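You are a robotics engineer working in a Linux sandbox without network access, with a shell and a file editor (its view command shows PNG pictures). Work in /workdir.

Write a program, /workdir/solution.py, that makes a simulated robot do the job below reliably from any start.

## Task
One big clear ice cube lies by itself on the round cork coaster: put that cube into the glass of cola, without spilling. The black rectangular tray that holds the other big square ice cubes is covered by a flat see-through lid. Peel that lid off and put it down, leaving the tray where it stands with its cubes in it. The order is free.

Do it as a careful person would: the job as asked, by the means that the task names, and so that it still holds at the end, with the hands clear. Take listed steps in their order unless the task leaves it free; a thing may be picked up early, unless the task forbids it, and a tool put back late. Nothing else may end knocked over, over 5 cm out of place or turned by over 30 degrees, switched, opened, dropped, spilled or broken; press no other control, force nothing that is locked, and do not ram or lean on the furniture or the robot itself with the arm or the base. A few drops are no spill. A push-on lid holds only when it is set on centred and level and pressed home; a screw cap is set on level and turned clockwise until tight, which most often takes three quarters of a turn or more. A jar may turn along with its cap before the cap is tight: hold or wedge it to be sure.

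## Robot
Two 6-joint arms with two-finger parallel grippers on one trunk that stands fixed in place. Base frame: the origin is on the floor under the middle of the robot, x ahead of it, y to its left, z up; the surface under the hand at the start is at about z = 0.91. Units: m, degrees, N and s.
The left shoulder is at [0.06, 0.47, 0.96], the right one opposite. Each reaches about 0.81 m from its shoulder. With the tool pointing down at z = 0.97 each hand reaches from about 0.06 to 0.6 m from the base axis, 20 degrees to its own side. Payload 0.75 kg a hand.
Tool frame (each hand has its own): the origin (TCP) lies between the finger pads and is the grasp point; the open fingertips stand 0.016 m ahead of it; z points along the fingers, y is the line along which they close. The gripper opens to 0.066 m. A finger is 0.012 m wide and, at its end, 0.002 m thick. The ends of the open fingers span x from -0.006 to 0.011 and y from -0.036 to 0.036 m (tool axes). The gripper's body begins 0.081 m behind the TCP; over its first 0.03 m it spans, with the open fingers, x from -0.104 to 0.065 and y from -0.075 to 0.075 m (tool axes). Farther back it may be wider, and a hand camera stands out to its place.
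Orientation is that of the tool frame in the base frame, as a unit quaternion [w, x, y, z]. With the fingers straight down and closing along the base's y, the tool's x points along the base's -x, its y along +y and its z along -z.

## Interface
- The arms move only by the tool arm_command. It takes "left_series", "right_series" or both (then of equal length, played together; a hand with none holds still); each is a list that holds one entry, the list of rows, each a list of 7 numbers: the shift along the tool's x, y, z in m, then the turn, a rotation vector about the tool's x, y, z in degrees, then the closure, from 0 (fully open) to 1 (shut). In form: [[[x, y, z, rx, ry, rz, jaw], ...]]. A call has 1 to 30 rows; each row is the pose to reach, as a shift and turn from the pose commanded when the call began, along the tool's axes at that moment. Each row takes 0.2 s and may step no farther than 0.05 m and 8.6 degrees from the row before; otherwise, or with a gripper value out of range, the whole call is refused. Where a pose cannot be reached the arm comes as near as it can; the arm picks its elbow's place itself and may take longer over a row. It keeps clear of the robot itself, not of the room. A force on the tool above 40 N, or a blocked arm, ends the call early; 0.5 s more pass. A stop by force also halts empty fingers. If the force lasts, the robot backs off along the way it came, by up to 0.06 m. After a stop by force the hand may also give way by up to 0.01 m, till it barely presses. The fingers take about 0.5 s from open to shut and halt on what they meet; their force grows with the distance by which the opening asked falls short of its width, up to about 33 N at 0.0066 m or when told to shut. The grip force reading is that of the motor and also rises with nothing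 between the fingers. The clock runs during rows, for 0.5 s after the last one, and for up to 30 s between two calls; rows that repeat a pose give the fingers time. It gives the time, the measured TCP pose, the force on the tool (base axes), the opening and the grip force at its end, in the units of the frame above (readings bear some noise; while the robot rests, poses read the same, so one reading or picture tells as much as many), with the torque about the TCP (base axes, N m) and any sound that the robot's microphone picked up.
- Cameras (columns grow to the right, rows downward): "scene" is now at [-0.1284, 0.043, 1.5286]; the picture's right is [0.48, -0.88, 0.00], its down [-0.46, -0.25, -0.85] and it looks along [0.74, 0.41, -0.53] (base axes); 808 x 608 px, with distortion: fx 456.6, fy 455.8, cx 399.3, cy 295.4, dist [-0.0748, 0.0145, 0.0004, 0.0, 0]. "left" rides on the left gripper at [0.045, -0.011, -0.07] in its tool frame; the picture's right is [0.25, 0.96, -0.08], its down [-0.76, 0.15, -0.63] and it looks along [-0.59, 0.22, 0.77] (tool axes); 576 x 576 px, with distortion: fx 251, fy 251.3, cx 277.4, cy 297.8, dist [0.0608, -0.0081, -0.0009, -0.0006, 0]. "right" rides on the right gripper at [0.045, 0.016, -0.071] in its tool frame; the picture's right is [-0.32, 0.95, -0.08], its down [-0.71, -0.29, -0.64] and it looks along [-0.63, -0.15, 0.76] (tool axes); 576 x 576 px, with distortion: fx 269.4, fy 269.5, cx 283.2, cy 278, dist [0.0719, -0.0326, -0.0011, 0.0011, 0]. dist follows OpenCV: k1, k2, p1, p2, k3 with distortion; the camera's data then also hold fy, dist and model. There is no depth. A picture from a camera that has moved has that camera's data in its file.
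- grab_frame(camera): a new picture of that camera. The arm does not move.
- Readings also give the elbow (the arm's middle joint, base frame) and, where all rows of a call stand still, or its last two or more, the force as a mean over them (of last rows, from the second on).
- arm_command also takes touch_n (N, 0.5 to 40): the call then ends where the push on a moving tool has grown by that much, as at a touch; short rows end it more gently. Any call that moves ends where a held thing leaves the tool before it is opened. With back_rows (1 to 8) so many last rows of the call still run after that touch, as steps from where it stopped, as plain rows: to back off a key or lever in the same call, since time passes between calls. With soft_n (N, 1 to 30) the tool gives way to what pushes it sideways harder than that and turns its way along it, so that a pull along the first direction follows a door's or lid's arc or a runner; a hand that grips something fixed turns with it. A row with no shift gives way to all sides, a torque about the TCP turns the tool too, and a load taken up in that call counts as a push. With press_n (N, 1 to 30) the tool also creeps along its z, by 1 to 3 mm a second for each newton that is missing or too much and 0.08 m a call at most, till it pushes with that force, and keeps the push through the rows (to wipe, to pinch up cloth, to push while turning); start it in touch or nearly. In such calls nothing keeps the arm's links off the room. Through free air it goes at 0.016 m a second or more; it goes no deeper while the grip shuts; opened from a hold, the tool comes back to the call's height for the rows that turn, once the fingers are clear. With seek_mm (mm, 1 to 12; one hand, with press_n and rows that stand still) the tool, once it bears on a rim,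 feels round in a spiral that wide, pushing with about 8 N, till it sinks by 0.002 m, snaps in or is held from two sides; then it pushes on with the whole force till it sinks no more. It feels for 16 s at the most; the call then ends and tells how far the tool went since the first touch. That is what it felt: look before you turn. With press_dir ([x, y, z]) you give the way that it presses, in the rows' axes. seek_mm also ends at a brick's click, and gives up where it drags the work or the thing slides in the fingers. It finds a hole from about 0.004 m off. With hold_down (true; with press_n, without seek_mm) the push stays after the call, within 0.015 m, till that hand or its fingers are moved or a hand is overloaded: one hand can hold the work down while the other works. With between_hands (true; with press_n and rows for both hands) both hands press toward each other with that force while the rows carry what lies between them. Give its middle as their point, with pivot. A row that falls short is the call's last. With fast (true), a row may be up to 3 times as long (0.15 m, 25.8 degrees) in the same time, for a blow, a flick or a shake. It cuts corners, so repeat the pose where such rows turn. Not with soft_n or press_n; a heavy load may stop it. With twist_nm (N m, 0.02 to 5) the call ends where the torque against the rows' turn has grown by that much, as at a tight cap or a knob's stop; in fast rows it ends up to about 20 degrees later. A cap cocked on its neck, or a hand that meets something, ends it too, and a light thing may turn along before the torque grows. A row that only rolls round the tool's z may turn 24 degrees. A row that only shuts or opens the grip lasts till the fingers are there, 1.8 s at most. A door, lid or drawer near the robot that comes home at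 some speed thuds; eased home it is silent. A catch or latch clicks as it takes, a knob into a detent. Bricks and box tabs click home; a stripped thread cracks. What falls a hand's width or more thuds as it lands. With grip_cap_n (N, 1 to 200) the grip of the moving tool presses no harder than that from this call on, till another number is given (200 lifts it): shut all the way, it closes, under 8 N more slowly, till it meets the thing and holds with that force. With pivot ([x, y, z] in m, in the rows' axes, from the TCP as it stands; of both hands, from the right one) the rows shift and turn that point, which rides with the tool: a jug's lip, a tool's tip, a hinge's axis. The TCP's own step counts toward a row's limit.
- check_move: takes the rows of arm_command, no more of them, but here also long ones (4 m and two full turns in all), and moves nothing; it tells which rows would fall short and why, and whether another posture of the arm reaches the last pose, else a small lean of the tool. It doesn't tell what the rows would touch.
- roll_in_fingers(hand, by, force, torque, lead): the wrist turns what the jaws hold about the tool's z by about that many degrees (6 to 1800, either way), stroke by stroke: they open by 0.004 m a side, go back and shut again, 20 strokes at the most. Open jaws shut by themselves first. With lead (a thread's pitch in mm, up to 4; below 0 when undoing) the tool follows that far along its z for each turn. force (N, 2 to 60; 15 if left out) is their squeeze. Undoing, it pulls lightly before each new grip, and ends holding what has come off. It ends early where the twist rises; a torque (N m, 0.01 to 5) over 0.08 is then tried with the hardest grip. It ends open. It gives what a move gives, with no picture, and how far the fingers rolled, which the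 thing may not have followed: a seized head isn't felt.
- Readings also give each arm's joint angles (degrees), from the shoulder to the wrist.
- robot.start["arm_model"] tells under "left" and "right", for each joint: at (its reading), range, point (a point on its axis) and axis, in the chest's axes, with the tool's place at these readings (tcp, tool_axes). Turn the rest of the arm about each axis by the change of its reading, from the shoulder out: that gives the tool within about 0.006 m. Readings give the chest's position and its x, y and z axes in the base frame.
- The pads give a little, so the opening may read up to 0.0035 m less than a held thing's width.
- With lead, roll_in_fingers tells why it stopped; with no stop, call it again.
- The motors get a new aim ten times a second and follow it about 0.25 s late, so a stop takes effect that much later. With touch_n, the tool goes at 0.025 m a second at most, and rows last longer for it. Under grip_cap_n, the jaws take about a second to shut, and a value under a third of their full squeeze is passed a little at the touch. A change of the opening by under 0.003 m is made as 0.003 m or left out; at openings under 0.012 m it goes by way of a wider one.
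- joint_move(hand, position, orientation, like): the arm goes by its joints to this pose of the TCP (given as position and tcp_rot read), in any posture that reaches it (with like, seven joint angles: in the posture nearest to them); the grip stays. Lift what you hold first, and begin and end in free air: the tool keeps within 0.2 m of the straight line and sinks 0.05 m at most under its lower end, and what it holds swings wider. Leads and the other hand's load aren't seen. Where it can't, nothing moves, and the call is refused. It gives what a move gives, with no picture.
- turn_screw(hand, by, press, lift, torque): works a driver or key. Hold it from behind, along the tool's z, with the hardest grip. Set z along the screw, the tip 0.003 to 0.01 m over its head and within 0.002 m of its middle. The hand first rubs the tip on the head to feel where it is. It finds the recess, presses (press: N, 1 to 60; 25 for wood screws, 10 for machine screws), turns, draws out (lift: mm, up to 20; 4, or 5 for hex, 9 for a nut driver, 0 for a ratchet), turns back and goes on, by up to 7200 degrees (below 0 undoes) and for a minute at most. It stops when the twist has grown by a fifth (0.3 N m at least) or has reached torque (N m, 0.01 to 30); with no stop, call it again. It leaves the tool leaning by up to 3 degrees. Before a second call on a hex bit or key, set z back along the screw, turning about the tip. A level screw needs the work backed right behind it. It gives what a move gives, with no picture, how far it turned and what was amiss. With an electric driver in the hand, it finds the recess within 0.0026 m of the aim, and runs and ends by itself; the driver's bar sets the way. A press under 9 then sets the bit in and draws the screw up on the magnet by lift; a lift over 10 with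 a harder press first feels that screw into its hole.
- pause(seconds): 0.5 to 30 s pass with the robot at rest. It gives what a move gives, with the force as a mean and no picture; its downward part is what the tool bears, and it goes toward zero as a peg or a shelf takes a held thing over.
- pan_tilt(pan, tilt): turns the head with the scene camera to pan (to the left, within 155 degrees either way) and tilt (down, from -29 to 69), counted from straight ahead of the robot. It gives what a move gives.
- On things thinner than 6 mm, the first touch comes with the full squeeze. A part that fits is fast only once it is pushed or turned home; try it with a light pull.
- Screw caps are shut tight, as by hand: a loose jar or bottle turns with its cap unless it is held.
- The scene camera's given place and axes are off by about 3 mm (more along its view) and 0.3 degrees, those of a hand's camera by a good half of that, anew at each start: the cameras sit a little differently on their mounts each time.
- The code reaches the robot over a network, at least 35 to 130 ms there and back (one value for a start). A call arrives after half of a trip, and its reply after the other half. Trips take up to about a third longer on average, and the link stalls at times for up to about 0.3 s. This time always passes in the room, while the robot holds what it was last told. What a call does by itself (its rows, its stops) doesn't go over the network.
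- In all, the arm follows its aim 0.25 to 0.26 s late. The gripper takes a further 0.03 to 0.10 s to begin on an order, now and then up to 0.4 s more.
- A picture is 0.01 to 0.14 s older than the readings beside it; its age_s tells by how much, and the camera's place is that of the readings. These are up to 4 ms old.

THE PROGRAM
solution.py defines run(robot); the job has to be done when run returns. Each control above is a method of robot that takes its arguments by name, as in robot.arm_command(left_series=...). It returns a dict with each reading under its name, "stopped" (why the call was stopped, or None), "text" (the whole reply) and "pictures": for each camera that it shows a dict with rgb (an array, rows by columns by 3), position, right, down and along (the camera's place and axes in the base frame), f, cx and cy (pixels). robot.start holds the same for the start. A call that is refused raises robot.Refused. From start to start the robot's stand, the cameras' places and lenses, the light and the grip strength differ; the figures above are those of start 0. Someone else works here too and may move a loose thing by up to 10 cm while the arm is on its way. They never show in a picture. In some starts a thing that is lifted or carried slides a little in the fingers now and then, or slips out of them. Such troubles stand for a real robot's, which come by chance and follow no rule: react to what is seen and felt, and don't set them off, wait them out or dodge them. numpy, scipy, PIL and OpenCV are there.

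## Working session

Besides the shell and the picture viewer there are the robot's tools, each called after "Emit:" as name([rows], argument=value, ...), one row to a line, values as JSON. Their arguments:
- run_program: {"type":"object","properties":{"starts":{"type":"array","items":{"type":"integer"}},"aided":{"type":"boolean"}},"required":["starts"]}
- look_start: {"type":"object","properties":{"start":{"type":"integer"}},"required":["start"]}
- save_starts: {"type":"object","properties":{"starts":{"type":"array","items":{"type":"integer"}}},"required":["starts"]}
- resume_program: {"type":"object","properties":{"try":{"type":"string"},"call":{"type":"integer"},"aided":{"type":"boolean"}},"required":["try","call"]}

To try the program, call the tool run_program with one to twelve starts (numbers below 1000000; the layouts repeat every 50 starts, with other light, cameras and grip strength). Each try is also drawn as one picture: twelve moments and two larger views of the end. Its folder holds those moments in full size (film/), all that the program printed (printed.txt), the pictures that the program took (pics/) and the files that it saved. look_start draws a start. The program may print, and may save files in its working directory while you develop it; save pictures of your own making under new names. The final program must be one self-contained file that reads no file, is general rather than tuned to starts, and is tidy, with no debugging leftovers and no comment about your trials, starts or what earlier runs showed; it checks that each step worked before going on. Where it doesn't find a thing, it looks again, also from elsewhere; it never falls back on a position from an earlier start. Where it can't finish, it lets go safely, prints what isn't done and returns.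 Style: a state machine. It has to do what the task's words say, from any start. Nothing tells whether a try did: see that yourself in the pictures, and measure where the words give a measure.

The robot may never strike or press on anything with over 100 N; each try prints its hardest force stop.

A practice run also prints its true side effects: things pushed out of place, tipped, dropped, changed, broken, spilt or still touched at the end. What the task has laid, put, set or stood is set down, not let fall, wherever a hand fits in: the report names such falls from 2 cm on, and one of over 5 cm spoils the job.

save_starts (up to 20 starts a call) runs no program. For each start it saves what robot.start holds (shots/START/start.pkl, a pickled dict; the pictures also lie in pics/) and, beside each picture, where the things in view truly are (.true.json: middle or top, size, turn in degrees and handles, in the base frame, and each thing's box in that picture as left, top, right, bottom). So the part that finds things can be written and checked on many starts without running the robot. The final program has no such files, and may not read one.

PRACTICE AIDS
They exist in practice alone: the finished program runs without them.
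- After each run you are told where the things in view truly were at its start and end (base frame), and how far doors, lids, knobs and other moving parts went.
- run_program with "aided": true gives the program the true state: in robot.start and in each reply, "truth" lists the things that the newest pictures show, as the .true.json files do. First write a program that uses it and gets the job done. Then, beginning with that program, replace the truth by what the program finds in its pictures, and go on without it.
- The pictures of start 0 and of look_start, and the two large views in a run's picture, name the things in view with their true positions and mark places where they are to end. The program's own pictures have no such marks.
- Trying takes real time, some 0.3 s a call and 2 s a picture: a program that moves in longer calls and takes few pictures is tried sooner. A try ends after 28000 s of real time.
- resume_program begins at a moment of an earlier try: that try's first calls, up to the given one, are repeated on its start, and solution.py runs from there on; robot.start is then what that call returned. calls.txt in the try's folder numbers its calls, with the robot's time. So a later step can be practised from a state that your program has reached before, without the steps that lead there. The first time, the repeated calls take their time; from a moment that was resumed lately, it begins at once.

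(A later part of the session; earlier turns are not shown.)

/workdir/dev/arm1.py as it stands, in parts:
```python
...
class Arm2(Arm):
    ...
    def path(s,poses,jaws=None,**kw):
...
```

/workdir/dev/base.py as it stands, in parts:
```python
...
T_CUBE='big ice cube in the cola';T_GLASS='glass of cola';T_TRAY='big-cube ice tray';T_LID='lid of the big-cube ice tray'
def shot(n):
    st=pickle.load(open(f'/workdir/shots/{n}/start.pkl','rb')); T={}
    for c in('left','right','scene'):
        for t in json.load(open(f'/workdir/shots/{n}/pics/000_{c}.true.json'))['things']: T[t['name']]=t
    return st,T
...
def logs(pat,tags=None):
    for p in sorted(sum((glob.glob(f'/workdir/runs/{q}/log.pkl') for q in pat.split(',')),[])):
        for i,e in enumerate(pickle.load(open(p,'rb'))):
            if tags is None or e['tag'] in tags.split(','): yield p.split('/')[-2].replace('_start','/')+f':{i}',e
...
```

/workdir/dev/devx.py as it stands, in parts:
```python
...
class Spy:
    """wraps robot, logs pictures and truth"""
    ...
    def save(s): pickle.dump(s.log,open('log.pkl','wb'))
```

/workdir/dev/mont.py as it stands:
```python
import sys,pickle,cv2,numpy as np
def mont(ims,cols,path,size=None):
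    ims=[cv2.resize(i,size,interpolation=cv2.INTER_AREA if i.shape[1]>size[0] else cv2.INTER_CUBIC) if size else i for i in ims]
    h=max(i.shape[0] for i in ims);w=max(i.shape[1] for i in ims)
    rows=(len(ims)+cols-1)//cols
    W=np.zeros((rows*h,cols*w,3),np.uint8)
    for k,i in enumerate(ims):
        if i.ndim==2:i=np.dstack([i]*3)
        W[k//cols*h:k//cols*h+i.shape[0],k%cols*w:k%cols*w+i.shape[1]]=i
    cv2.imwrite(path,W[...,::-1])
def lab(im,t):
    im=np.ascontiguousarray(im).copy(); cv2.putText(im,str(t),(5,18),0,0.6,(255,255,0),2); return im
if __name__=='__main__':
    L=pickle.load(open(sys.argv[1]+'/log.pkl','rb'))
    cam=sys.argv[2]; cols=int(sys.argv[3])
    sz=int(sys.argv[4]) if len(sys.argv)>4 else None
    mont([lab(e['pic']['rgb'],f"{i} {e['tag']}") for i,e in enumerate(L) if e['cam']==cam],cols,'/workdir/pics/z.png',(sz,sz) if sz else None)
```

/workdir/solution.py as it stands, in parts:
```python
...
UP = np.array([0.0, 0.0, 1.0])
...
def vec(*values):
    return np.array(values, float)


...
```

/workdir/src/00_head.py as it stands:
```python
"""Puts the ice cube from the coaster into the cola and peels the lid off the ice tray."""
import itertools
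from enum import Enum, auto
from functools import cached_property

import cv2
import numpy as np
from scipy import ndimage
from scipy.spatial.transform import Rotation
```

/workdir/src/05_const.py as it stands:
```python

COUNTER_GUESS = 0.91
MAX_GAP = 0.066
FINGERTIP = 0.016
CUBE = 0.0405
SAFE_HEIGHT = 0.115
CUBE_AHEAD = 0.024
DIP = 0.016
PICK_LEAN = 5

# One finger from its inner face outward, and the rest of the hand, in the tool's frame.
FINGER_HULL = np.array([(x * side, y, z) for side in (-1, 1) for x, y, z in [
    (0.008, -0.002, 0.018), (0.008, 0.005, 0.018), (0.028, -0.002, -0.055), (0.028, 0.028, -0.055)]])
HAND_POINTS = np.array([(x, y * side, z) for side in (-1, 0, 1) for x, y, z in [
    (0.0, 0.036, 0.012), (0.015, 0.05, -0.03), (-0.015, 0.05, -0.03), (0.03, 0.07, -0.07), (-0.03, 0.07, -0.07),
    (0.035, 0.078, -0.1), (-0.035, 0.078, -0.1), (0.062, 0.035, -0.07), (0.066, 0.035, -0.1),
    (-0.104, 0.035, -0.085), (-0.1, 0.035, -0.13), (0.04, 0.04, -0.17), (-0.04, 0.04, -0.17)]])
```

```bash
cd /workdir && ls dev runs && cat dev/b.sh dev/devx.py dev/full.py dev/x2.py dev/s2.sh dev/base.py
```

```text
dev:
arm1.py
b.sh
base.py
cam0.py
crop.py
cube0.py
devx.py
e1.py
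e10.py
e11.py
e12.py
e13.py
e14.py
e15.py
e16.py
e17.py
e18.py
e19.py
e2.py
e20.py
e21.py
e22.py
e3.py
e4.py
e5.py
e6.py
e7.py
e8.py
e9.py
full.py
glass0.py
kin0.py
lib0.py
lidx.py
mont.py
r1.py
s2.sh
side.py
t1.py
t10.py
t11.py
t12.py
t13.out
t13.py
t14.py
t15.py
t16.py
t17.py
t18.py
t19.py
t2.py
t20.py
t21.py
t22.py
t23.py
t24.py
t25.py
t26.py
t27.py
t28.py
t29.py
t3.py
t30.py
t31.py
t4.py
t5.py
t6.py
t7.py
t8.py
t9.py
tray0.py
x1.py
x2.py

runs:
003_start0
004_start0
004_start5
005_start0
005_start5
006_start0
007_start0
008_start5
009_start5
010_start5
011_start5
012_start1
012_start2
012_start3
013_start5
014_start0
014_start19
014_start2
014_start4
015_start1
015_start12
015_start2
015_start25
015_start4
015_start9
016_start1
016_start25
016_start9
017_start1
017_start25
017_start5
018_start1
018_start25
018_start5
019_start5
020_start5
021_start5
022_start101
022_start104
022_start151
022_start154
022_start201
022_start204
022_start51
022_start54
023_start0
023_start2
023_start5
023_start6
024_start0
024_start2
024_start4
025_start53
025_start56
025_start58
025_start61
025_start63
025_start65
025_start66
025_start69
025_start72
025_start75
025_start77
025_start84
026_start116
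026_start16
026_start166
026_start216
026_start66
027_start115
027_start16
027_start69
028_start250
028_start253
028_start265
029_start251
029_start252
029_start254
029_start256
029_start262
029_start266
029_start269
029_start274
030_start251
031_start251
032_start251
033_start251
034_start251
035_start251
036_start300
036_start301
036_start312
036_start325
036_start329
036_start334
036_start350
036_start351
036_start362
036_start400
036_start401
036_start412
cd /workdir; cat src/00_head.py dev/devx.py src/05_const.py src/[1-9]*.py dev/$1 > solution.py
import pickle, os, re, json
np.set_printoptions(precision=4, suppress=True, linewidth=160)
MAX_GAP=0.066
T_CUBE='big ice cube in the cola';T_GLASS='glass of cola';T_TRAY='big-cube ice tray';T_LID='lid of the big-cube ice tray'
class Spy:
    """wraps robot, logs pictures and truth"""
    def __init__(s,robot):
        s.r=robot; s.start=robot.start; s.Refused=robot.Refused; s.log=[]; s.truth={}; s.last=robot.start; s.tag=''
        s.note(robot.start); s.n=int(re.search(r'start(\d+)',os.getcwd())[1]); s.T0=dict(s.truth)
    def note(s,rep):
        for t in rep.get('truth') or []: s.truth[t['name']]=t
        if 'left_position' in rep: s.last=rep
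        for cam,pic in rep.get('pictures',{}).items():
            s.log.append(dict(tag=s.tag,cam=cam,pic=pic,read={k:v for k,v in s.last.items() if k not in('pictures','truth','text')},truth=dict(s.truth)))
        return rep
    def __getattr__(s,name):
        f=getattr(s.r,name)
        return lambda **kw: s.note(f(**kw))
    def shot(s,cam,tag=''):
        s.tag=tag; return s.grab_frame(camera=cam)
    def save(s): pickle.dump(s.log,open('log.pkl','wb'))


_f=lambda v:' '.join(f'{x:.0f}' for x in np.ravel(v))
def instrument(r,job):
    out=open('say.txt','w'); st={'s':''}
    def say(t): print(f"{job.arm.reading['time']:4.0f} {st['s']:12s} {t}",file=out,flush=True)
    def tp(n,top=1):
        t=r.truth[n]; return Pose(vec(*t['centre'][:2],t['foot_top_z'][top]),rot_z(wrap(t['yaw'],180)))
    def status():
        a=job.arm; T=r.truth; s=f"g{a.gap*1000:.1f} el{np.degrees(a.q[2]):.0f}"
        try:
            if 'lid' in st['s'] or 'tray' in st['s']:
                t0=r.T0[T_TRAY]; F=Pose(np.array(t0['centre'])+[0,0,.0255],rot_z(wrap(t0['yaw'],180)))
                loc=lambda n,F: f"{_f(F.inv()@T[n]['centre']*1000)} y{wrap(T[n]['yaw']-heading(F.R[:,0]),180):.0f} t{T[n]['tilt']} [{_f((np.array(T[n]['foot_top_z'])-F.p[2])*1000)}]"
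                s+=f" tip {_f(job.frame.inv()@(a.pose@[0,-a.gap/2,.016])*1000)} | tray {loc(T_TRAY,F)} | lid {loc(T_LID,job.frame if st['s']=='lay_lid' else F)}"
            else:
                c=T[T_CUBE]; s+=f" cube in tool {_f(a.pose.inv()@c['centre']*1000)} y{wrap(c['yaw']-heading(a.pose.R[:,1]),90):.0f} t{c['tilt']} lean {np.degrees(np.arccos(-a.pose.R[2,2])):.0f} | cube-rim {_f((vec(*c['centre'])-tp(T_GLASS).p)*1000)}"
        except Exception as e: pass
        return s
    for S in State:
        n=S.name.lower()
        if hasattr(job,n):
            def w(f=getattr(job,n),n=n):
                st['s']=r.tag=n
                try: return f()
                except Exception as e: say(f'!!! {e!r}'[:200]); raise
            setattr(job,n,w)
    def after(obj,name,msg):
        f=getattr(obj,name)
        def w(*a,**k):
            v=f(*a,**k)
            try: m=msg(v,*a,**k)
            except Exception as e: m=f'{name} ? {e!r}'
            if m: say(m)
            return v
        setattr(obj,name,w)
    N={'coaster':'coaster','glass of cola':T_GLASS,'ice tray':T_TRAY}
    err=lambda t,P: f"err {_f((P.p-tp(N[t.name]).p)*1000)}" if N[t.name] in r.truth else f'at {_f(P.p*1000)}'
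    after(job.arm,'send',lambda v,*a,**k: status())
    after(job.arm,'wait',lambda v,*a,**k: 'wait '+status())
    after(job.bench,'spot',lambda v,t,view: f"spot {t.name} {'hand' if view.hand else 'head'} {t.score:.2f} {err(t,t.pose) if v else 'NO'} r{t.radius*1000:.1f} #{len(r.log)-1}")
    after(job.bench,'sight',lambda v,t,*a: f"sight {t.name} {t.score:.2f} {err(t,v[1])} #{len(r.log)-1}")
    after(CubeVotes,'add',lambda v,s,*a: (lambda b: f"votes {_f(b[0].p*1000)} y{heading(b[0].R[:,0]):.0f} {b[1]:.2f} lead {b[2]:.2f}"+(f" true y{r.truth[T_CUBE]['yaw']%90:.0f}" if T_CUBE in r.truth else ''))(s.best()))
    after(Glass,'ice_shown',lambda v,*a: f'ice {v:.2f}')
    return say,after
def run(robot):
    r=Spy(robot); job=Job(r); say,after=instrument(r,job)
    if 'tweak' in globals(): tweak(r,job,say,after)
    try: job.run()
    finally: r.save()


_f=lambda v:' '.join(f'{x:.0f}' for x in np.ravel(v))
def instrument(r,job):
    out=open('say.txt','w'); st={'s':''}
    def say(t): print(f"{job.arm.reading['time']:4.0f} {st['s']:12s} {t}",file=out,flush=True)
    def tp(n,top=1):
        t=r.truth[n]; return Pose(vec(*t['centre'][:2],t['foot_top_z'][top]),rot_z(wrap(t['yaw'],180)))
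    def status():
        a=job.arm; T=r.truth; s=f"g{a.gap*1000:.1f} el{np.degrees(a.q[2]):.0f}"
        try:
            if 'lid' in st['s'] or 'tray' in st['s']:
                t0=r.T0[T_TRAY]; F=Pose(np.array(t0['centre'])+[0,0,.0255],rot_z(wrap(t0['yaw'],180)))
                loc=lambda n,F: f"{_f(F.inv()@T[n]['centre']*1000)} y{wrap(T[n]['yaw']-heading(F.R[:,0]),180):.0f} t{T[n]['tilt']} [{_f((np.array(T[n]['foot_top_z'])-F.p[2])*1000)}]"
                s+=f" tip {_f(job.frame.inv()@(a.pose@[0,-a.gap/2,.016])*1000)} | tray {loc(T_TRAY,F)} | lid {loc(T_LID,job.frame if st['s']=='lay_lid' else F)}"
            else:
                c=T[T_CUBE]; s+=f" cube in tool {_f(a.pose.inv()@c['centre']*1000)} y{wrap(c['yaw']-heading(a.pose.R[:,1]),90):.0f} t{c['tilt']} lean {np.degrees(np.arccos(-a.pose.R[2,2])):.0f} | cube-rim {_f((vec(*c['centre'])-tp(T_GLASS).p)*1000)}"
        except Exception as e: pass
        return s
    for S in State:
        n=S.name.lower()
        if hasattr(job,n):
            def w(f=getattr(job,n),n=n):
                st['s']=r.tag=n
                try: return f()
                except Exception as e: say(f'!!! {e!r}'[:200]); raise
            setattr(job,n,w)
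    def after(obj,name,msg):
        f=getattr(obj,name)
        def w(*a,**k):
            v=f(*a,**k)
            try: m=msg(v,*a,**k)
            except Exception as e: m=f'{name} ? {e!r}'
            if m: say(m)
            return v
        setattr(obj,name,w)
    N={'coaster':'coaster','glass of cola':T_GLASS,'ice tray':T_TRAY}
    err=lambda t,P: f"err {_f((P.p-tp(N[t.name]).p)*1000)}" if N[t.name] in r.truth else f'at {_f(P.p*1000)}'
    after(job.arm,'send',lambda v,*a,**k: status())
    after(job.arm,'wait',lambda v,*a,**k: 'wait '+status())
    after(job.bench,'spot',lambda v,t,view: f"spot {t.name} {'hand' if view.hand else 'head'} {t.score:.2f} {err(t,t.pose) if v else 'NO'} r{t.radius*1000:.1f} #{len(r.log)-1}")
    after(job.bench,'sight',lambda v,t,*a: f"sight {t.name} {t.score:.2f} {err(t,v[1])} #{len(r.log)-1}")
    after(CubeVotes,'add',lambda v,s,*a: (lambda b: f"votes {_f(b[0].p*1000)} y{heading(b[0].R[:,0]):.0f} {b[1]:.2f} lead {b[2]:.2f}"+(f" true y{r.truth[T_CUBE]['yaw']%90:.0f}" if T_CUBE in r.truth else ''))(s.best()))
    after(Glass,'ice_shown',lambda v,*a: f'ice {v:.2f}')
    return say,after
def run(robot):
    r=Spy(robot); job=Job(r); say,after=instrument(r,job)
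    if 'tweak' in globals(): tweak(r,job,say,after)
    try: job.run()
    finally: r.save()
def tweak(r,job,say,after):
    global PICK_LEAN
    PICK_LEAN=[5,25,45][r.n//50%3]; job.lid_done=True
    def watch(v,g,**k):
        if not .04<g<.05: return
        o=[];t0=None
        for i in range(8):
            Z=[]
            for j in range(4):
                r.check_move(left_series=[[[0,0,0,0,0,0,.3]]]); Z.append(r.truth[T_CUBE]['tilt'])
            o.append(f'{min(Z)}-{max(Z)}'); r.pause(seconds=.5)
        return 'ROCK '+' '.join(o)
    g=job.arm.grip; job.arm.grip=lambda x,rows=4,**k: g(x,1 if .04<x<.05 else rows,**k)
    after(job.arm,'grip',watch)
    job.retire=lambda: State.END
for d in /workdir/runs/$1*; do echo -n "${d##*start} "; grep -h "sight glass" $d/say.txt | tail -1 | sed -E 's/.*cola (.*) #.*/\1 |/' | tr '\n' ' '; grep -E "release" $d/say.txt | head -3 | sed -E 's/.*release_cube //; s/ el[0-9]+ cube in tool//; s/cube-rim//' | sed -E '2s/ .*//' | tr '\n' ' '; grep -h '!!!' $d/say.txt | tr '\n' ' '; echo; done
import sys,pickle,json,glob,time
for f in sorted(glob.glob('/workdir/src/*.py')): exec(compile(open(f).read(),f,'exec'))
np.set_printoptions(precision=4, suppress=True, linewidth=170)
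sys.path.insert(0,'/workdir/dev')
from mont import mont,lab
T_CUBE='big ice cube in the cola';T_GLASS='glass of cola';T_TRAY='big-cube ice tray';T_LID='lid of the big-cube ice tray'
def shot(n):
    st=pickle.load(open(f'/workdir/shots/{n}/start.pkl','rb')); T={}
    for c in('left','right','scene'):
        for t in json.load(open(f'/workdir/shots/{n}/pics/000_{c}.true.json'))['things']: T[t['name']]=t
    return st,T
class Fake:
    def __init__(s,st): s.start=st
def mkview(e):
    if e['cam']=='scene': return View(e['pic'])
    r=e['read']; h=e['cam']; w,x,y,z=r[h+'_tcp_rot']
    return View(e['pic'],Pose(r[h+'_position'],Rotation.from_quat([x,y,z,w]).as_matrix()),r[h+'_finger_gap'])
def logs(pat,tags=None):
    for p in sorted(sum((glob.glob(f'/workdir/runs/{q}/log.pkl') for q in pat.split(',')),[])):
        for i,e in enumerate(pickle.load(open(p,'rb'))):
            if tags is None or e['tag'] in tags.split(','): yield p.split('/')[-2].replace('_start','/')+f':{i}',e
def tpose(t,top=True): return Pose(vec(*t['centre'][:2],t['foot_top_z'][int(top)]),rot_z(t['yaw']))
def overlay(v,sets,size=440,pad=1.25,gamma=.7,mask=False):
    px=[v.project(P) for P,_ in sets]; a=px[0]; a=np.clip(a.real,0,v.rgb.shape[1])+1j*np.clip(a.imag,0,v.rgb.shape[0])
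    c=(a.real.max()+a.real.min())/2+1j*(a.imag.max()+a.imag.min())/2; w=max(np.ptp(a.real),np.ptp(a.imag),20)*pad; k=size/w; o=c-w/2*(1+1j)
    rgb=255*(v.rgb/255)**gamma
    if mask: rgb[...,2]+=(1-v.free)*60
    im=cv2.warpAffine(rgb.clip(0,255).astype(np.uint8),np.array([[k,0,-k*o.real],[0,k,-k*o.imag]]),(size,size),flags=cv2.INTER_CUBIC)
    for a,(_,col) in zip(px,sets):
        if col is None: continue
        for p in (a-o)*k*16: cv2.circle(im,(int(p.real),int(p.imag)),10,col,-1,cv2.LINE_AA,4)
    return im
def pts(shape,pose,v): return np.concatenate([pose@c.points for c in shape(pose.inv()@v.pose.p)])
fm=lambda v,k=1000:' '.join(f'{x*k:5.1f}' for x in np.ravel(v))
Z='/workdir/pics/z.png'
def cubepts(P,v): return np.concatenate([P@np.linspace(a,b,16) for a,b in cube_outline(P.inv()@v.pose.p)])
```

```bash
cd /workdir && bash dev/s2.sh 036; grep -h ROCK runs/036*/say.txt; tail -n 12 runs/036_start334/say.txt runs/036_start400/say.txt runs/036_start300/say.txt; cat dev/r1.py
```

```text
300 0.65 err 2 4 -7 | g40.7 0 -1 19 y2 t4 lean 0 |  1 3 -25 g45.4 ROCK 1-9 7-9 7-7 7-7 7-7 7-7 7-7 7-7 
301 0.68 err 1 2 -6 | g40.5 -2 -1 22 y-5 t4 lean 0 |  3 2 -27 g44.9 ROCK 2-22 6-7 7-7 7-7 7-7 7-7 7-7 7-7 
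312 0.59 err 4 4 -10 | g40.5 1 -0 19 y-0 t14 lean 5 |  3 2 -29 g41.4 ROCK 7-7 7-7 7-7 7-7 7-7 7-7 7-7 7-7 
325 0.65 err 4 0 -7 | g40.8 4 -1 29 y-5 t10 lean 0 |  1 0 -34 g44.8 ROCK 1-3 7-8 7-7 7-7 7-7 7-7 7-7 7-7 
329 0.62 err -1 1 -4 | g40.6 -2 -1 23 y2 t4 lean 0 |  2 0 -26 g45.6 ROCK 21-32 7-8 7-7 7-7 7-7 7-7 7-7 7-7 
334 0.65 err 6 -3 -8 | g40.5 1 3 21 y-1 t7 lean 1 |  4 4 -28 g43.1 ROCK 3-7 8-10 3-10 25-34 21-23 15-24 4-9 7-10 
350 0.62 err 2 4 -10 | g40.5 -1 -1 18 y2 t25 lean 0 |  3 1 -28 g43.0 ROCK 3-9 7-9 7-7 7-7 7-7 7-7 7-7 7-7 
351 0.64 err 2 2 -6 | g40.7 0 -1 27 y-5 t26 lean 0 |  2 1 -34 g44.8 ROCK 11-19 3-6 0-4 1-2 21-27 12-13 14-18 9-20 
362 0.63 err 3 0 -6 | g40.6 6 1 29 y1 t33 lean 5 |  -2 1 -35 g45.5 ROCK 8-13 8-8 8-8 8-8 8-8 8-8 8-8 8-8 
400 0.60 err 0 3 -8 | g40.7 0 -1 26 y1 t48 lean 0 |  0 2 -33 g45.2 ROCK 49-77 93-94 94-94 94-94 94-94 94-94 94-94 94-94 
401 0.62 err -2 2 -1 | g40.7 -2 -1 26 y-5 t42 lean 0 |  0 2 -27 g45.4 ROCK 83-102 93-93 93-93 93-93 93-93 93-93 93-93 93-93 
412 0.60 err 3 0 -4 | g40.6 1 0 21 y1 t40 lean 5 |  2 0 -22 g45.6 ROCK 56-61 96-97 94-94 94-94 94-94 94-94 94-94 94-94 
  34 release_cube ROCK 1-9 7-9 7-7 7-7 7-7 7-7 7-7 7-7
  38 release_cube ROCK 2-22 6-7 7-7 7-7 7-7 7-7 7-7 7-7
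  39 release_cube ROCK 7-7 7-7 7-7 7-7 7-7 7-7 7-7 7-7
  35 release_cube ROCK 1-3 7-8 7-7 7-7 7-7 7-7 7-7 7-7
  35 release_cube ROCK 21-32 7-8 7-7 7-7 7-7 7-7 7-7 7-7
  35 release_cube ROCK 3-7 8-10 3-10 25-34 21-23 15-24 4-9 7-10
  35 release_cube ROCK 3-9 7-9 7-7 7-7 7-7 7-7 7-7 7-7
  36 release_cube ROCK 11-19 3-6 0-4 1-2 21-27 12-13 14-18 9-20
  33 release_cube ROCK 8-13 8-8 8-8 8-8 8-8 8-8 8-8 8-8
  39 release_cube ROCK 49-77 93-94 94-94 94-94 94-94 94-94 94-94 94-94
  38 release_cube ROCK 83-102 93-93 93-93 93-93 93-93 93-93 93-93 93-93
  38 release_cube ROCK 56-61 96-97 94-94 94-94 94-94 94-94 94-94 94-94
==> runs/036_start334/say.txt <==
  24 take_cube    g40.5 el64 cube in tool -2 2 25 y-1 t0 lean 5 | cube-rim -27 -422 -39
  28 find_glass   g40.5 el66 cube in tool 1 1 21 y-0 t7 lean 0 | cube-rim -1 2 65
  28 find_glass   sight glass of cola 0.64 err 8 -6 -9 #7
  30 find_glass   g40.5 el74 cube in tool 1 2 21 y-1 t7 lean 0 | cube-rim 7 -4 21
  30 find_glass   sight glass of cola 0.65 err 6 -3 -8 #8
  34 release_cube g40.5 el83 cube in tool 1 3 21 y-1 t7 lean 1 | cube-rim 4 4 -28
  35 release_cube g43.1 el83 cube in tool 2 1 36 y5 t4 lean 0 | cube-rim 3 3 -44
  35 release_cube ROCK 3-7 8-10 3-10 25-34 21-23 15-24 4-9 7-10
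  48 release_cube g45.5 el78 cube in tool 6 1 70 y-7 t24 lean 0 | cube-rim -3 1 -47
  50 release_cube g45.5 el71 cube in tool 8 -1 108 y-8 t4 lean 0 | cube-rim -5 -1 -48
  51 check_glass  g65.5 el71 cube in tool -2 -4 112 y30 t9 lean 0 | cube-rim 6 -2 -51
  51 check_glass  ice 1.79

==> runs/036_start400/say.txt <==
  30 find_glass   g40.7 el71 cube in tool -0 -1 26 y-3 t44 lean 6 | cube-rim 20 -46 52
  32 find_glass   g40.7 el71 cube in tool -0 -0 26 y0 t48 lean 0 | cube-rim 5 -1 59
  32 find_glass   sight glass of cola 0.65 err -1 5 -9 #7
  35 find_glass   g40.7 el81 cube in tool 0 -0 26 y0 t48 lean 0 | cube-rim -2 5 16
  35 find_glass   sight glass of cola 0.60 err 0 3 -8 #8
  38 release_cube g40.7 el89 cube in tool 0 -1 26 y1 t48 lean 0 | cube-rim 0 2 -33
  39 release_cube g45.2 el89 cube in tool 1 1 41 y7 t45 lean 0 | cube-rim 1 1 -49
  39 release_cube ROCK 49-77 93-94 94-94 94-94 94-94 94-94 94-94 94-94
  55 release_cube g45.6 el84 cube in tool 8 -3 67 y-31 t95 lean 0 | cube-rim -5 -2 -43
  57 release_cube g45.6 el78 cube in tool 7 -3 102 y-31 t95 lean 0 | cube-rim -5 -2 -43
  59 check_glass  g65.5 el78 cube in tool 8 -3 103 y-31 t95 lean 0 | cube-rim -5 -2 -43
  59 check_glass  ice 2.45

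==> runs/036_start300/say.txt <==
  23 take_cube    g40.7 el60 cube in tool 0 -2 19 y2 t0 lean 4 | cube-rim -36 -420 -36
  27 find_glass   g40.7 el72 cube in tool 0 -0 19 y1 t4 lean 0 | cube-rim 0 -2 65
  27 find_glass   sight glass of cola 0.66 err 1 5 -10 #7
  30 find_glass   g40.7 el80 cube in tool 1 -0 19 y2 t4 lean 0 | cube-rim 1 6 24
  30 find_glass   sight glass of cola 0.65 err 2 4 -7 #8
  33 release_cube g40.7 el89 cube in tool 0 -1 19 y2 t4 lean 0 | cube-rim 1 3 -25
  34 release_cube g45.4 el89 cube in tool 2 1 39 y9 t13 lean 0 | cube-rim 0 2 -46
  34 release_cube ROCK 1-9 7-9 7-7 7-7 7-7 7-7 7-7 7-7
  50 release_cube g45.5 el84 cube in tool 6 -5 70 y11 t8 lean 1 | cube-rim -2 -3 -43
  51 release_cube g45.5 el77 cube in tool 5 -5 103 y11 t7 lean 0 | cube-rim -2 -3 -42
  54 check_glass  g65.5 el77 cube in tool 5 -4 103 y11 t7 lean 0 | cube-rim -2 -3 -42
  54 check_glass  ice 1.88
def run(robot):
    r=Spy(robot); f=lambda v:' '.join(f'{x:.0f}' for x in np.ravel(v))
    k=int(re.search(r'(\d+)_start',os.getcwd())[1])-32
    def say(t):
        c=r.truth[T_CUBE]; g=r.truth[T_GLASS]
        print(f"{t} {f((vec(*c['centre'])-g['centre']-UP*.046)*1000)} y{c['yaw']:.0f} t{c['tilt']} |",file=open('say.txt','a'),end='')
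    def grip(gap,n=1,**k): r.arm_command(left_series=[[[0,0,0,0,0,0,1-gap/.066]]*n],**k)
    def go(*d,n=8): r.arm_command(left_series=[[[float(x*(i+1)/n) for x in d]+[1] for i in range(n)]])
    go(*[(-.007,0,-.002,0,0,0),(0,0,-.002,0,0,30),(0,0,-.017,0,0,0),(.002,-.004,.006,0,0,0)][k]); say('start')
    grip(.045); say('open')
    for i in range(7):
        r.pause(seconds=.5); say('')
```

```bash
cd /workdir && python -c "
import pickle,json
L=pickle.load(open('runs/036_start334/log.pkl','rb'))
for n in ['big ice cube in the cola','glass of cola']:
    print(json.dumps(L[-1]['truth'][n]))
    print(json.dumps(L[0]['truth'][n]))
"; ls runs/036_start334; cat runs/036_start334/calls.txt | cut -c1-220 | head -40
```

```text
{"name": "big ice cube in the cola", "centre": [0.487, 0.554, 0.946], "size": [0.041, 0.041, 0.041], "yaw": 135.0, "tilt": 7, "foot_top_z": [0.923, 0.969]}
{"name": "big ice cube in the cola", "centre": [0.452, 0.14, 0.93], "size": [0.041, 0.041, 0.041], "yaw": -97.0, "tilt": 0, "foot_top_z": [0.91, 0.951]}
{"name": "glass of cola", "centre": [0.482, 0.558, 0.95], "size": [0.087, 0.087, 0.092], "yaw": -66.0, "tilt": 0, "foot_top_z": [0.904, 0.996]}
{"name": "glass of cola", "centre": [0.479, 0.56, 0.95], "size": [0.087, 0.087, 0.092], "yaw": -65.0, "tilt": 0, "foot_top_z": [0.904, 0.996]}
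calls.txt
film
film.png
log.pkl
pics
printed.txt
say.txt
solution.py
1 0.8 s joint_move
2 1.6 s joint_move
3 4.6 s arm_command
4 4.6 s grab_frame
5 10.8 s arm_command
6 10.9 s grab_frame
7 12.6 s arm_command
8 12.7 s grab_frame
9 15.8 s arm_command
10 15.8 s grab_frame
11 18.1 s arm_command
12 22.2 s arm_command
13 24.0 s arm_command
14 28.3 s arm_command
15 28.3 s grab_frame
16 30.5 s arm_command
17 30.6 s grab_frame
18 34.1 s arm_command
19 35.1 s arm_command
20 35.2 s check_move
21 35.2 s check_move
22 35.3 s check_move
23 35.4 s check_move
24 36.5 s pause
25 36.5 s check_move
26 36.6 s check_move
27 36.6 s check_move
28 36.7 s check_move
29 37.8 s pause
30 37.9 s check_move
31 37.9 s check_move
32 38.0 s check_move
33 38.1 s check_move
34 39.1 s pause
35 39.2 s check_move
36 39.2 s check_move
37 39.3 s check_move
38 39.4 s check_move
39 40.4 s pause
40 40.5 s check_move
```

```bash
cd /workdir && for i in 030 031 032 033 034 035; do echo "== $i"; cat runs/${i}_start251/say.txt | cut -c1-900 | head -20; echo; done; python - <<'E'
import sys; sys.path.insert(0,'dev')
exec(open('dev/base.py').read())
print([ (shot(n)[1].get(T_CUBE) or {}).get('tilt') for n in range(38)])
E
```

```text
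== 030
35.8 start g40.7 7.9N cube-rim 2 4 -17 y6.0 t5 glass [0.446, 0.54, 0.951] -75.0
36.9 open g45.1 0.1N cube-rim 0 1 -44 y-15.0 t18 glass [0.446, 0.54, 0.951] -75.0
36.9  g45.1 0.1N cube-rim -1 0 -43 y-18.0 t12 glass [0.446, 0.54, 0.951] -75.0
36.9  g45.1 0.1N cube-rim -1 0 -42 y-20.0 t5 glass [0.446, 0.54, 0.951] -75.0
36.9  g45.1 0.1N cube-rim -1 0 -43 y-21.0 t2 glass [0.446, 0.54, 0.951] -75.0
36.9  g45.1 0.1N cube-rim 0 1 -44 y-22.0 t8 glass [0.446, 0.54, 0.951] -75.0
36.9  g45.1 0.1N cube-rim 0 1 -44 y-22.0 t11 glass [0.446, 0.54, 0.951] -75.0
36.9  g45.1 0.1N cube-rim -1 0 -43 y-23.0 t13 glass [0.446, 0.54, 0.951] -75.0
38.4  g45.1 0.0N cube-rim 1 2 -43 y-29.0 t5 glass [0.446, 0.54, 0.951] -75.0
39.6  g45.1 0.0N cube-rim 4 0 -43 y-31.0 t2 glass [0.446, 0.54, 0.951] -75.0
40.7  g45.3 0.0N cube-rim 4 0 -42 y-48.0 t13 glass [0.445, 0.54, 0.951] -75.0
41.8  g45.3 0.1N cube-rim -1 6 -44 y-63.0 t11 glass [0.445, 0.54, 0.951] -75.0
43.0  g45.3 0.0N cube-rim 4 -3 -46 y-121.0 t21 glass [0.445, 0.54, 0.951] -75.0

== 031
35.8 start g40.7 7.9N cube-rim 2 4 -17 y6.0 t5 glass [0.446, 0.54, 0.951] -75.0
37.2 cap 5 g40.7 5.7N cube-rim 3 3 -17 y6.0 t5 glass [0.446, 0.54, 0.951] -75.0
38.0 cap 4 g40.7 6.4N cube-rim 3 3 -17 y6.0 t5 glass [0.446, 0.54, 0.951] -75.0
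39.2 cap 3 g40.7 3.6N cube-rim 2 3 -18 y6.0 t7 glass [0.446, 0.54, 0.951] -75.0
40.0 cap 2 g40.7 3.5N cube-rim 2 3 -18 y6.0 t7 glass [0.446, 0.54, 0.951] -75.0
40.8 cap 1.5 g40.7 3.3N cube-rim 2 3 -18 y6.0 t7 glass [0.446, 0.54, 0.951] -75.0
41.6 cap 1 g40.7 2.8N cube-rim 2 3 -18 y6.0 t7 glass [0.446, 0.54, 0.951] -75.0
42.3 cap 1 g40.7 3.4N cube-rim 2 3 -18 y6.0 t7 glass [0.446, 0.54, 0.951] -75.0
43.1 cap 1 g40.7 3.4N cube-rim 2 3 -18 y6.0 t7 glass [0.446, 0.54, 0.951] -75.0
44.2  g40.7 2.9N cube-rim 2 3 -18 y6.0 t7 glass [0.446, 0.54, 0.951] -75.0
45.2  g40.7 3.8N cube-rim 2 3 -18 y6.0 t7 glass [0.446, 0.54, 0.951] -75.0
46.3  g40.7 3.8N cube-rim 2 3 -18 y6.0 t7 glass [0.446, 0.54, 0.951] -75.0
47.4  g40.7 3.6N cube-rim 2 3 -18 y6.0 t7 glass [0.446, 0.54, 0.951] -75.0
48.6 open g43.6 0.0N cube-rim -2 0 -43 y-160.0 t103 glass [0.445, 0.54, 0.951] -75.0
49.7  g43.6 0.0N cube-rim -1 2 -44 y-132.0 t95 glass [0.445, 0.54, 0.951] -75.0
50.8  g43.6 0.1N cube-rim 5 4 -43 y-72.0 t92 glass [0.445, 0.54, 0.951] -75.0
51.9  g43.8 0.2N cube-rim -1 -7 -44 y-153.0 t98 glass [0.445, 0.541, 0.951] -75.0
52.9  g43.8 0.1N cube-rim 1 -4 -44 y74.0 t75 glass [0.445, 0.541, 0.951] -75.0
54.0  g43.8 0.0N cube-rim -3 -3 -45 y124.0 t87 glass [0.445, 0.541, 0.951] -75.0
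55.0  g43.8 0.1N cube-rim -2 -7 -44 y-126.0 t88 glass [0.445, 0.541, 0.951] -75.0

== 032
start 6 3 -18 y6 t5 |open 2 -2 -45 y-6 t35 | 1 -1 -43 y-13 t3 | -2 1 -44 y-13 t5 | -3 -2 -42 y-8 t7 | -1 -2 -45 y1 t3 | -2 3 -45 y51 t5 | 4 2 -45 y93 t4 | 0 -6 -46 y131 t7 |

== 033
start 2 1 -18 y-24 t4 |open -1 0 -45 y-31 t19 | 0 0 -43 y-37 t8 | -2 -3 -42 y-37 t2 | 1 -3 -43 y-32 t1 | 0 -5 -42 y-20 t6 | -3 -4 -45 y4 t2 | 2 1 -46 y44 t7 | -5 1 -47 y83 t6 |

== 034
start 1 3 -8 y6 t6 |open -4 -1 -40 y23 t56 | 2 0 -42 y37 t87 | 3 0 -42 y-156 t94 | 3 0 -41 y-155 t95 | 3 0 -41 y-155 t95 | 3 0 -41 y-155 t95 | 3 0 -41 y-155 t95 | 3 0 -41 y-155 t95 |

== 035
start 1 0 -24 y6 t5 |open 0 0 -43 y10 t20 | -1 -2 -42 y6 t7 | -1 -3 -41 y6 t7 | -1 -3 -41 y6 t7 | -1 -3 -41 y6 t7 | -1 -3 -41 y6 t7 | -1 -3 -41 y6 t7 | -1 -3 -41 y6 t7 |

[0, 0, 0, 0, 0, 0, 0, 0, 0, 0, 0, 0, 0, 0, 0, 0, 0, 0, 0, 0, 0, 0, 0, 0, 0, 0, 0, 0, 0, 0, 0, 0, 0, 0, 0, 0, 0, 0]
```

```bash
cd /workdir && grep -E "release|sight glass" runs/029_start251/say.txt; cat > dev/r2.py <<'E'
def run(robot):
    r=Spy(robot); f=lambda v:' '.join(f'{x:.0f}' for x in np.ravel(v))
    k=int(re.search(r'(\d+)_start',os.getcwd())[1])-37
    out=open('say.txt','w')
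    def st():
        c=r.truth[T_CUBE]; g=r.truth[T_GLASS]
        return np.r_[(vec(*c['centre'])-g['centre']-UP*.046)*1000,c['tilt']]
    def say(t,n=6):
        A=[st()]
        for i in range(n): r.check_move(left_series=[[[0,0,0,0,0,0,.3]]]); A.append(st())
        print(f"{r.last['time']:.1f} {t} mean {f(np.mean(A,0))} ptp {f(np.ptp(A,axis=0))}",file=out,flush=True)
    def go(z,gap,n=1): r.arm_command(left_series=[[[0,0,z*(i+1)/n,0,0,0,1-gap/.066] for i in range(n)]])
    go(0,.045); say('open')
    r.pause(seconds=.5); say('')
    r.shot('left')
    go(.022,.016,3); say('press')
    r.shot('left')
    for i in range(2): r.pause(seconds=.5); say('')
    go(-.022,.016,22); say('up')
    for i in range(4): r.pause(seconds=.5); say('')
    r.save()
E
cat src/00_head.py dev/devx.py src/05_const.py src/[1-9]*.py dev/r2.py > solution.py
```

```text
  30 find_glass   sight glass of cola 0.63 err -0 4 -10 #7
  33 find_glass   sight glass of cola 0.62 err 1 3 -8 #8
  36 release_cube g40.7 el93 cube in tool -1 0 14 y-5 t5 lean 0 | cube-rim 2 4 -17
  38 release_cube g45.1 el93 cube in tool 2 3 39 y-11 t89 lean 0 | cube-rim 0 5 -43
  40 release_cube g45.5 el89 cube in tool 6 -6 67 y-9 t94 lean 0 | cube-rim -2 -5 -43
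  42 release_cube g45.5 el83 cube in tool 5 -6 101 y13 t88 lean 0 | cube-rim -2 -4 -42
```

Emit:
resume_program(try="029_start251", call=19, aided=true)

```text
start 251: the program ran to its end; ended at 54 s after 72 calls; force stops 0; side effects: drink ice is still touched; picture: runs/037_start251/film.png
truly, at the start (base frame, m): big ice cube in the cola middle [0.433, 0.095, 0.931], turned -89.0 degrees; glass of cola middle [0.446, 0.54, 0.951], turned -75.0 degrees; big-cube ice tray middle [0.53, 0.319, 0.931], turned 6.0 degrees; lid of the big-cube ice tray middle [0.53, 0.319, 0.955], turned 6.0 degrees; kitchen scale tare button middle [0.66, -0.557, 0.924], slid to -0.0 (shut 0.0, open 0.002); coaster middle [0.433, 0.095, 0.908], turned -89.0 degrees
truly, at the end (base frame, m): glass of cola middle [0.446, 0.543, 0.951], turned -76.0 degrees; big-cube ice tray middle [0.53, 0.319, 0.931], turned 6.0 degrees; left unit drawer middle [0.465, 0.637, 0.775], slid to 0.0 (shut 0.0, open 0.475); lid of the big-cube ice tray middle [0.53, 0.319, 0.955], turned 6.0 degrees; kitchen scale tare button middle [0.66, -0.557, 0.924], slid to -0.0 (shut 0.0, open 0.002)
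truly, parts that move: kitchen scale tare button slides from 0 (shut) to 2 (open) mm: -0 at the start, -0 to -0 on the way, -0 at the end; left unit drawer slides from 0 (shut) to 475 (open) mm: 0 at the start, 0 to 0 on the way, 0 at the end
```

```bash
cd /workdir && cat runs/037*/say.txt
```

```text
36.8 open mean 0 -0 -43 6 ptp 0 1 2 10
38.2  mean 0 -0 -43 3 ptp 3 5 2 3
39.9 press mean 0 -2 -50 28 ptp 1 1 0 2
41.4  mean 1 -2 -50 29 ptp 0 0 0 0
42.9  mean 1 -2 -50 29 ptp 0 0 0 0
48.2 up mean 1 -3 -46 31 ptp 1 0 0 0
49.7  mean 1 -3 -46 31 ptp 0 0 0 0
51.1  mean 1 -3 -46 31 ptp 0 0 0 0
52.6  mean 1 -3 -46 31 ptp 0 0 0 0
54.0  mean 1 -3 -46 31 ptp 0 0 0 0
```

```bash
cd /workdir && python - <<'E'
exec(open('dev/base.py').read())
ims=[e['pic']['rgb'] for n,e in logs('037*') if e['cam']=='left']
print(len(ims))
cv2.imwrite(Z,np.hstack(ims[-3:])[...,::-1])
E
```

```text
2
```

View /workdir/pics/z.png

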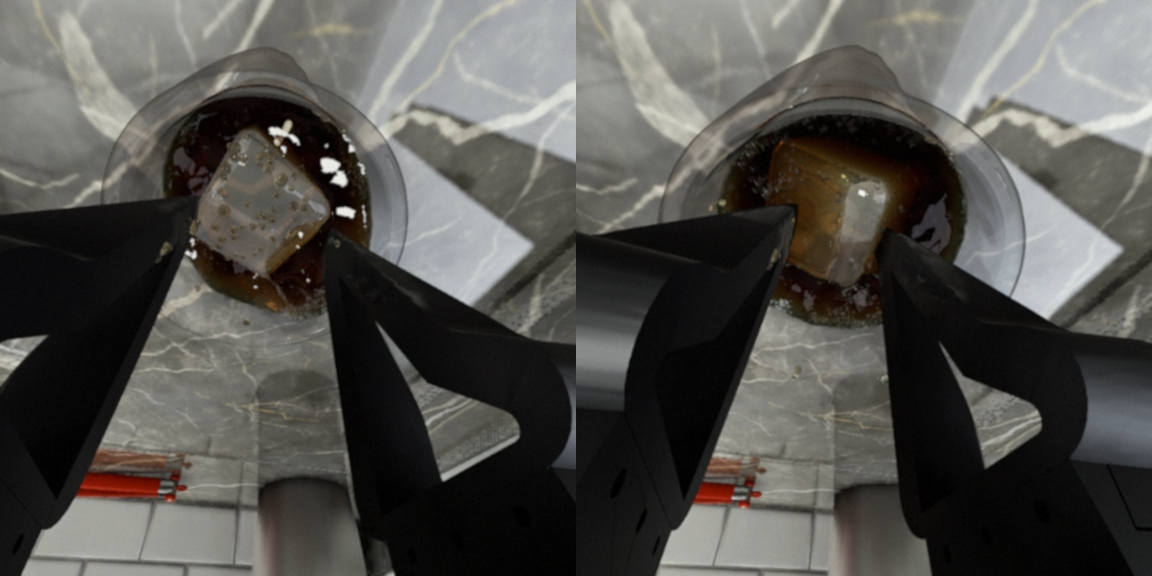

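```bash
cd /workdir && cat > dev/r2.py <<'E'
def run(robot):
    r=Spy(robot); f=lambda v:' '.join(f'{x:.0f}' for x in np.ravel(v))
    k=int(re.search(r'(\d+)_start',os.getcwd())[1])-38
    out=open('say.txt','w')
    def st():
        c=r.truth[T_CUBE]; g=r.truth[T_GLASS]
        return np.r_[(vec(*c['centre'])-g['centre']-UP*.046)*1000,c['tilt']]
    def say(t,n=5):
        A=[st()]
        for i in range(n): r.check_move(left_series=[[[0,0,0,0,0,0,.3]]]); A.append(st())
        print(f"{r.last['time']:.1f} {t} z{r.last['left_position'][2]*1000:.1f} g{r.last['left_finger_gap']*1000:.1f} mean {f(np.mean(A,0))} ptp {f(np.ptp(A,axis=0))}",file=out,flush=True)
    R=lambda z,gap:[0,0,float(z),0,0,0,1-gap/.066]
    def go(*rows): r.arm_command(left_series=[list(rows)])
    d=[.012,.009,.016][k%3]; say('start',0)
    go(R(0,.045),R(0,.045),R(0,.016),*[R(d*i/3,.016) for i in (1,2,3)]); say('press')
    r.shot('left')
    for i in range(1): r.pause(seconds=.5); say('')
    go(*[R(-.001*i,.016) for i in range(1,29)]); say('up')
    r.shot('left')
    for i in range(3): r.pause(seconds=.5); say('')
    r.shot('left')
    r.save()
E
cat src/00_head.py dev/devx.py src/05_const.py src/[1-9]*.py dev/r2.py > solution.py
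```

```text
(no output)
```

Emit:
resume_program(try="029_start251", call=19, aided=true)

```text
start 251: the program ran to its end; ended at 52 s after 39 calls; force stops 0; side effects: spilled 21 ml or g; something was spilt; the hand isn't clear of drink ice; picture: runs/038_start251/film.png
truly, at the start (base frame, m): big ice cube in the cola middle [0.433, 0.095, 0.931], turned -89.0 degrees; glass of cola middle [0.446, 0.54, 0.951], turned -75.0 degrees; big-cube ice tray middle [0.53, 0.319, 0.931], turned 6.0 degrees; lid of the big-cube ice tray middle [0.53, 0.319, 0.955], turned 6.0 degrees; kitchen scale tare button middle [0.66, -0.557, 0.924], slid to -0.0 (shut 0.0, open 0.002); coaster middle [0.433, 0.095, 0.908], turned -89.0 degrees
truly, at the end (base frame, m): big ice cube in the cola middle [0.447, 0.545, 0.952], turned -110.0 degrees; glass of cola middle [0.445, 0.54, 0.951], turned -76.0 degrees; big-cube ice tray middle [0.53, 0.319, 0.931], turned 6.0 degrees; lid of the big-cube ice tray middle [0.53, 0.319, 0.955], turned 6.0 degrees; left unit drawer middle [0.465, 0.637, 0.775], slid to 0.0 (shut 0.0, open 0.475); kitchen scale tare button middle [0.66, -0.557, 0.924], slid to -0.0 (shut 0.0, open 0.002)
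truly, parts that move: kitchen scale tare button slides from 0 (shut) to 2 (open) mm: -0 at the start, -0 to -0 on the way, -0 at the end; left unit drawer slides from 0 (shut) to 475 (open) mm: 0 at the start, 0 to 0 on the way, 0 at the end
```

Emit:
resume_program(try="029_start251", call=19, aided=true)

```text
start 251: the program ran to its end; ended at 52 s after 39 calls; force stops 0; side effects: the hand isn't clear of drink ice; picture: runs/039_start251/film.png
truly, at the start (base frame, m): big ice cube in the cola middle [0.433, 0.095, 0.931], turned -89.0 degrees; glass of cola middle [0.446, 0.54, 0.951], turned -75.0 degrees; big-cube ice tray middle [0.53, 0.319, 0.931], turned 6.0 degrees; lid of the big-cube ice tray middle [0.53, 0.319, 0.955], turned 6.0 degrees; kitchen scale tare button middle [0.66, -0.557, 0.924], slid to -0.0 (shut 0.0, open 0.002); coaster middle [0.433, 0.095, 0.908], turned -89.0 degrees
truly, at the end (base frame, m): glass of cola middle [0.446, 0.54, 0.951], turned -75.0 degrees; big-cube ice tray middle [0.53, 0.319, 0.931], turned 6.0 degrees; lid of the big-cube ice tray middle [0.53, 0.319, 0.955], turned 6.0 degrees; left unit drawer middle [0.465, 0.637, 0.775], slid to 0.0 (shut 0.0, open 0.475); kitchen scale tare button middle [0.66, -0.557, 0.924], slid to -0.0 (shut 0.0, open 0.002)
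truly, parts that move: kitchen scale tare button slides from 0 (shut) to 2 (open) mm: -0 at the start, -0 to -0 on the way, -0 at the end; left unit drawer slides from 0 (shut) to 475 (open) mm: 0 at the start, 0 to 0 on the way, 0 at the end
```

```bash
cd /workdir && tail -n 20 runs/03[89]*/say.txt
```

```text
==> runs/038_start251/say.txt <==
35.8 start z994.0 g40.7 mean 2 4 -19 7 ptp 0 0 0 0
39.4 press z983.9 g16.5 mean -4 -2 -51 5 ptp 5 4 1 7
40.9  z983.5 g16.5 mean -4 -3 -50 4 ptp 3 5 1 7
47.4 up z1001.0 g16.5 mean -1 -1 -45 14 ptp 6 7 2 15
48.8  z1001.1 g16.5 mean 3 -1 -46 24 ptp 5 7 3 8
50.2  z1001.1 g16.5 mean 2 -1 -46 8 ptp 4 7 2 6
51.6  z1001.1 g16.5 mean -1 -0 -47 14 ptp 7 11 5 7

==> runs/039_start251/say.txt <==
35.8 start z994.0 g40.7 mean 2 4 -17 5 ptp 0 0 0 0
39.4 press z986.4 g16.3 mean 2 -3 -48 5 ptp 1 4 1 4
40.9  z986.4 g16.3 mean 1 -5 -47 3 ptp 0 2 0 2
47.4 up z1005.0 g16.3 mean -1 -6 -41 7 ptp 0 0 0 0
48.8  z1005.0 g16.3 mean -1 -6 -41 7 ptp 0 0 0 0
50.2  z1005.0 g16.3 mean -1 -6 -41 7 ptp 0 0 0 0
51.6  z1005.0 g16.3 mean -1 -6 -41 7 ptp 0 0 0 0
```

```bash
cd /workdir && cat > dev/r2.py <<'E'
def run(robot):
    r=Spy(robot); f=lambda v:' '.join(f'{x:.0f}' for x in np.ravel(v))
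    k=int(re.search(r'(\d+)_start',os.getcwd())[1])-40
    out=open('say.txt','w')
    def st():
        c=r.truth[T_CUBE]; g=r.truth[T_GLASS]
        return np.r_[(vec(*c['centre'])-g['centre']-UP*.046)*1000,c['tilt']]
    def say(t,n=5):
        A=[st()]
        for i in range(n): r.check_move(left_series=[[[0,0,0,0,0,0,.3]]]); A.append(st())
        print(f"{r.last['time']:.1f} {t} z{r.last['left_position'][2]*1000:.1f} F{r.last['left_ft_force'][2]} g{r.last['left_finger_gap']*1000:.1f} mean {f(np.mean(A,0))} ptp {f(np.ptp(A,axis=0))}",file=out,flush=True)
    R=lambda z,gap:[0,0,float(z),0,0,0,1-gap/.066]
    def go(*rows): r.arm_command(left_series=[list(rows)])
    d=.022; say('start',0)
    go(R(0,.045),R(0,.045),R(0,.016)); 
    for i in range(8): r.shot('left'); print(f(st()),end=' | ',file=out)
    go(*[R(d*i/3,.016) for i in (1,2,3)]); say('press')
    for i in range(2): r.shot('left'); r.pause(seconds=.5); say('')
    r.shot('left')
    go(*[R(-.00125*i,.016) for i in range(1,31)]); say('up')
    r.shot('left')
    for i in range(3): r.pause(seconds=.5); say('')
    r.save()
E
cat src/00_head.py dev/devx.py src/05_const.py src/[1-9]*.py dev/r2.py > solution.py
```

```text
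(no output)
```

Emit:
resume_program(try="029_start251", call=19, aided=true)

```text
start 251: the program ran to its end; ended at 55 s after 55 calls; force stops 0; side effects: something was spilt; the hand isn't clear of drink ice; picture: runs/040_start251/film.png
truly, at the start (base frame, m): big ice cube in the cola middle [0.433, 0.095, 0.931], turned -89.0 degrees; glass of cola middle [0.446, 0.54, 0.951], turned -75.0 degrees; big-cube ice tray middle [0.53, 0.319, 0.931], turned 6.0 degrees; lid of the big-cube ice tray middle [0.53, 0.319, 0.955], turned 6.0 degrees; kitchen scale tare button middle [0.66, -0.557, 0.924], slid to -0.0 (shut 0.0, open 0.002); coaster middle [0.433, 0.095, 0.908], turned -89.0 degrees
truly, at the end (base frame, m): glass of cola middle [0.446, 0.54, 0.951], turned -75.0 degrees; big-cube ice tray middle [0.53, 0.319, 0.931], turned 6.0 degrees; lid of the big-cube ice tray middle [0.53, 0.319, 0.955], turned 6.0 degrees; left unit drawer middle [0.465, 0.637, 0.775], slid to 0.0 (shut 0.0, open 0.475); kitchen scale tare button middle [0.66, -0.557, 0.924], slid to -0.0 (shut 0.0, open 0.002)
truly, parts that move: kitchen scale tare button slides from 0 (shut) to 2 (open) mm: -0 at the start, -0 to -0 on the way, -0 at the end; left unit drawer slides from 0 (shut) to 475 (open) mm: 0 at the start, 0 to 0 on the way, 0 at the end
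```

```bash
cd /workdir && tail -n 20 runs/040*/say.txt; python - <<'E'
exec(open('dev/base.py').read())
ims=[cv2.resize(e['pic']['rgb'][60:360,110:410],(375,375)) for n,e in logs('040*') if e['cam']=='left']
print(len(ims))
cv2.imwrite(Z,np.vstack([np.hstack(ims[i:i+4]) for i in (0,4,8)])[...,::-1])
E
```

```text
35.8 start z994.0 F5.2 g40.7 mean 2 4 -17 5 ptp 0 0 0 0
0 -4 -42 2 | 1 -3 -43 2 | 3 3 -42 2 | 3 2 -43 2 | 1 -5 -43 1 | 0 -6 -44 1 | 4 0 -44 1 | 5 4 -44 1 | 40.6 press z978.3 F16.6 g16.3 mean 5 0 -55 0 ptp 0 0 0 0
42.0  z978.3 F19.3 g16.3 mean 5 0 -55 0 ptp 0 0 0 0
43.5  z978.3 F18.9 g16.3 mean 5 0 -55 0 ptp 0 0 0 0
50.5 up z1000.7 F-6.8 g16.3 mean 5 0 -42 8 ptp 0 0 0 0
51.9  z1000.8 F-6.3 g16.3 mean 5 0 -42 8 ptp 0 0 0 0
53.3  z1000.8 F-6.1 g16.3 mean 5 0 -42 8 ptp 0 0 0 0
54.7  z1000.8 F-6.4 g16.3 mean 5 0 -42 8 ptp 0 0 0 0
12
```

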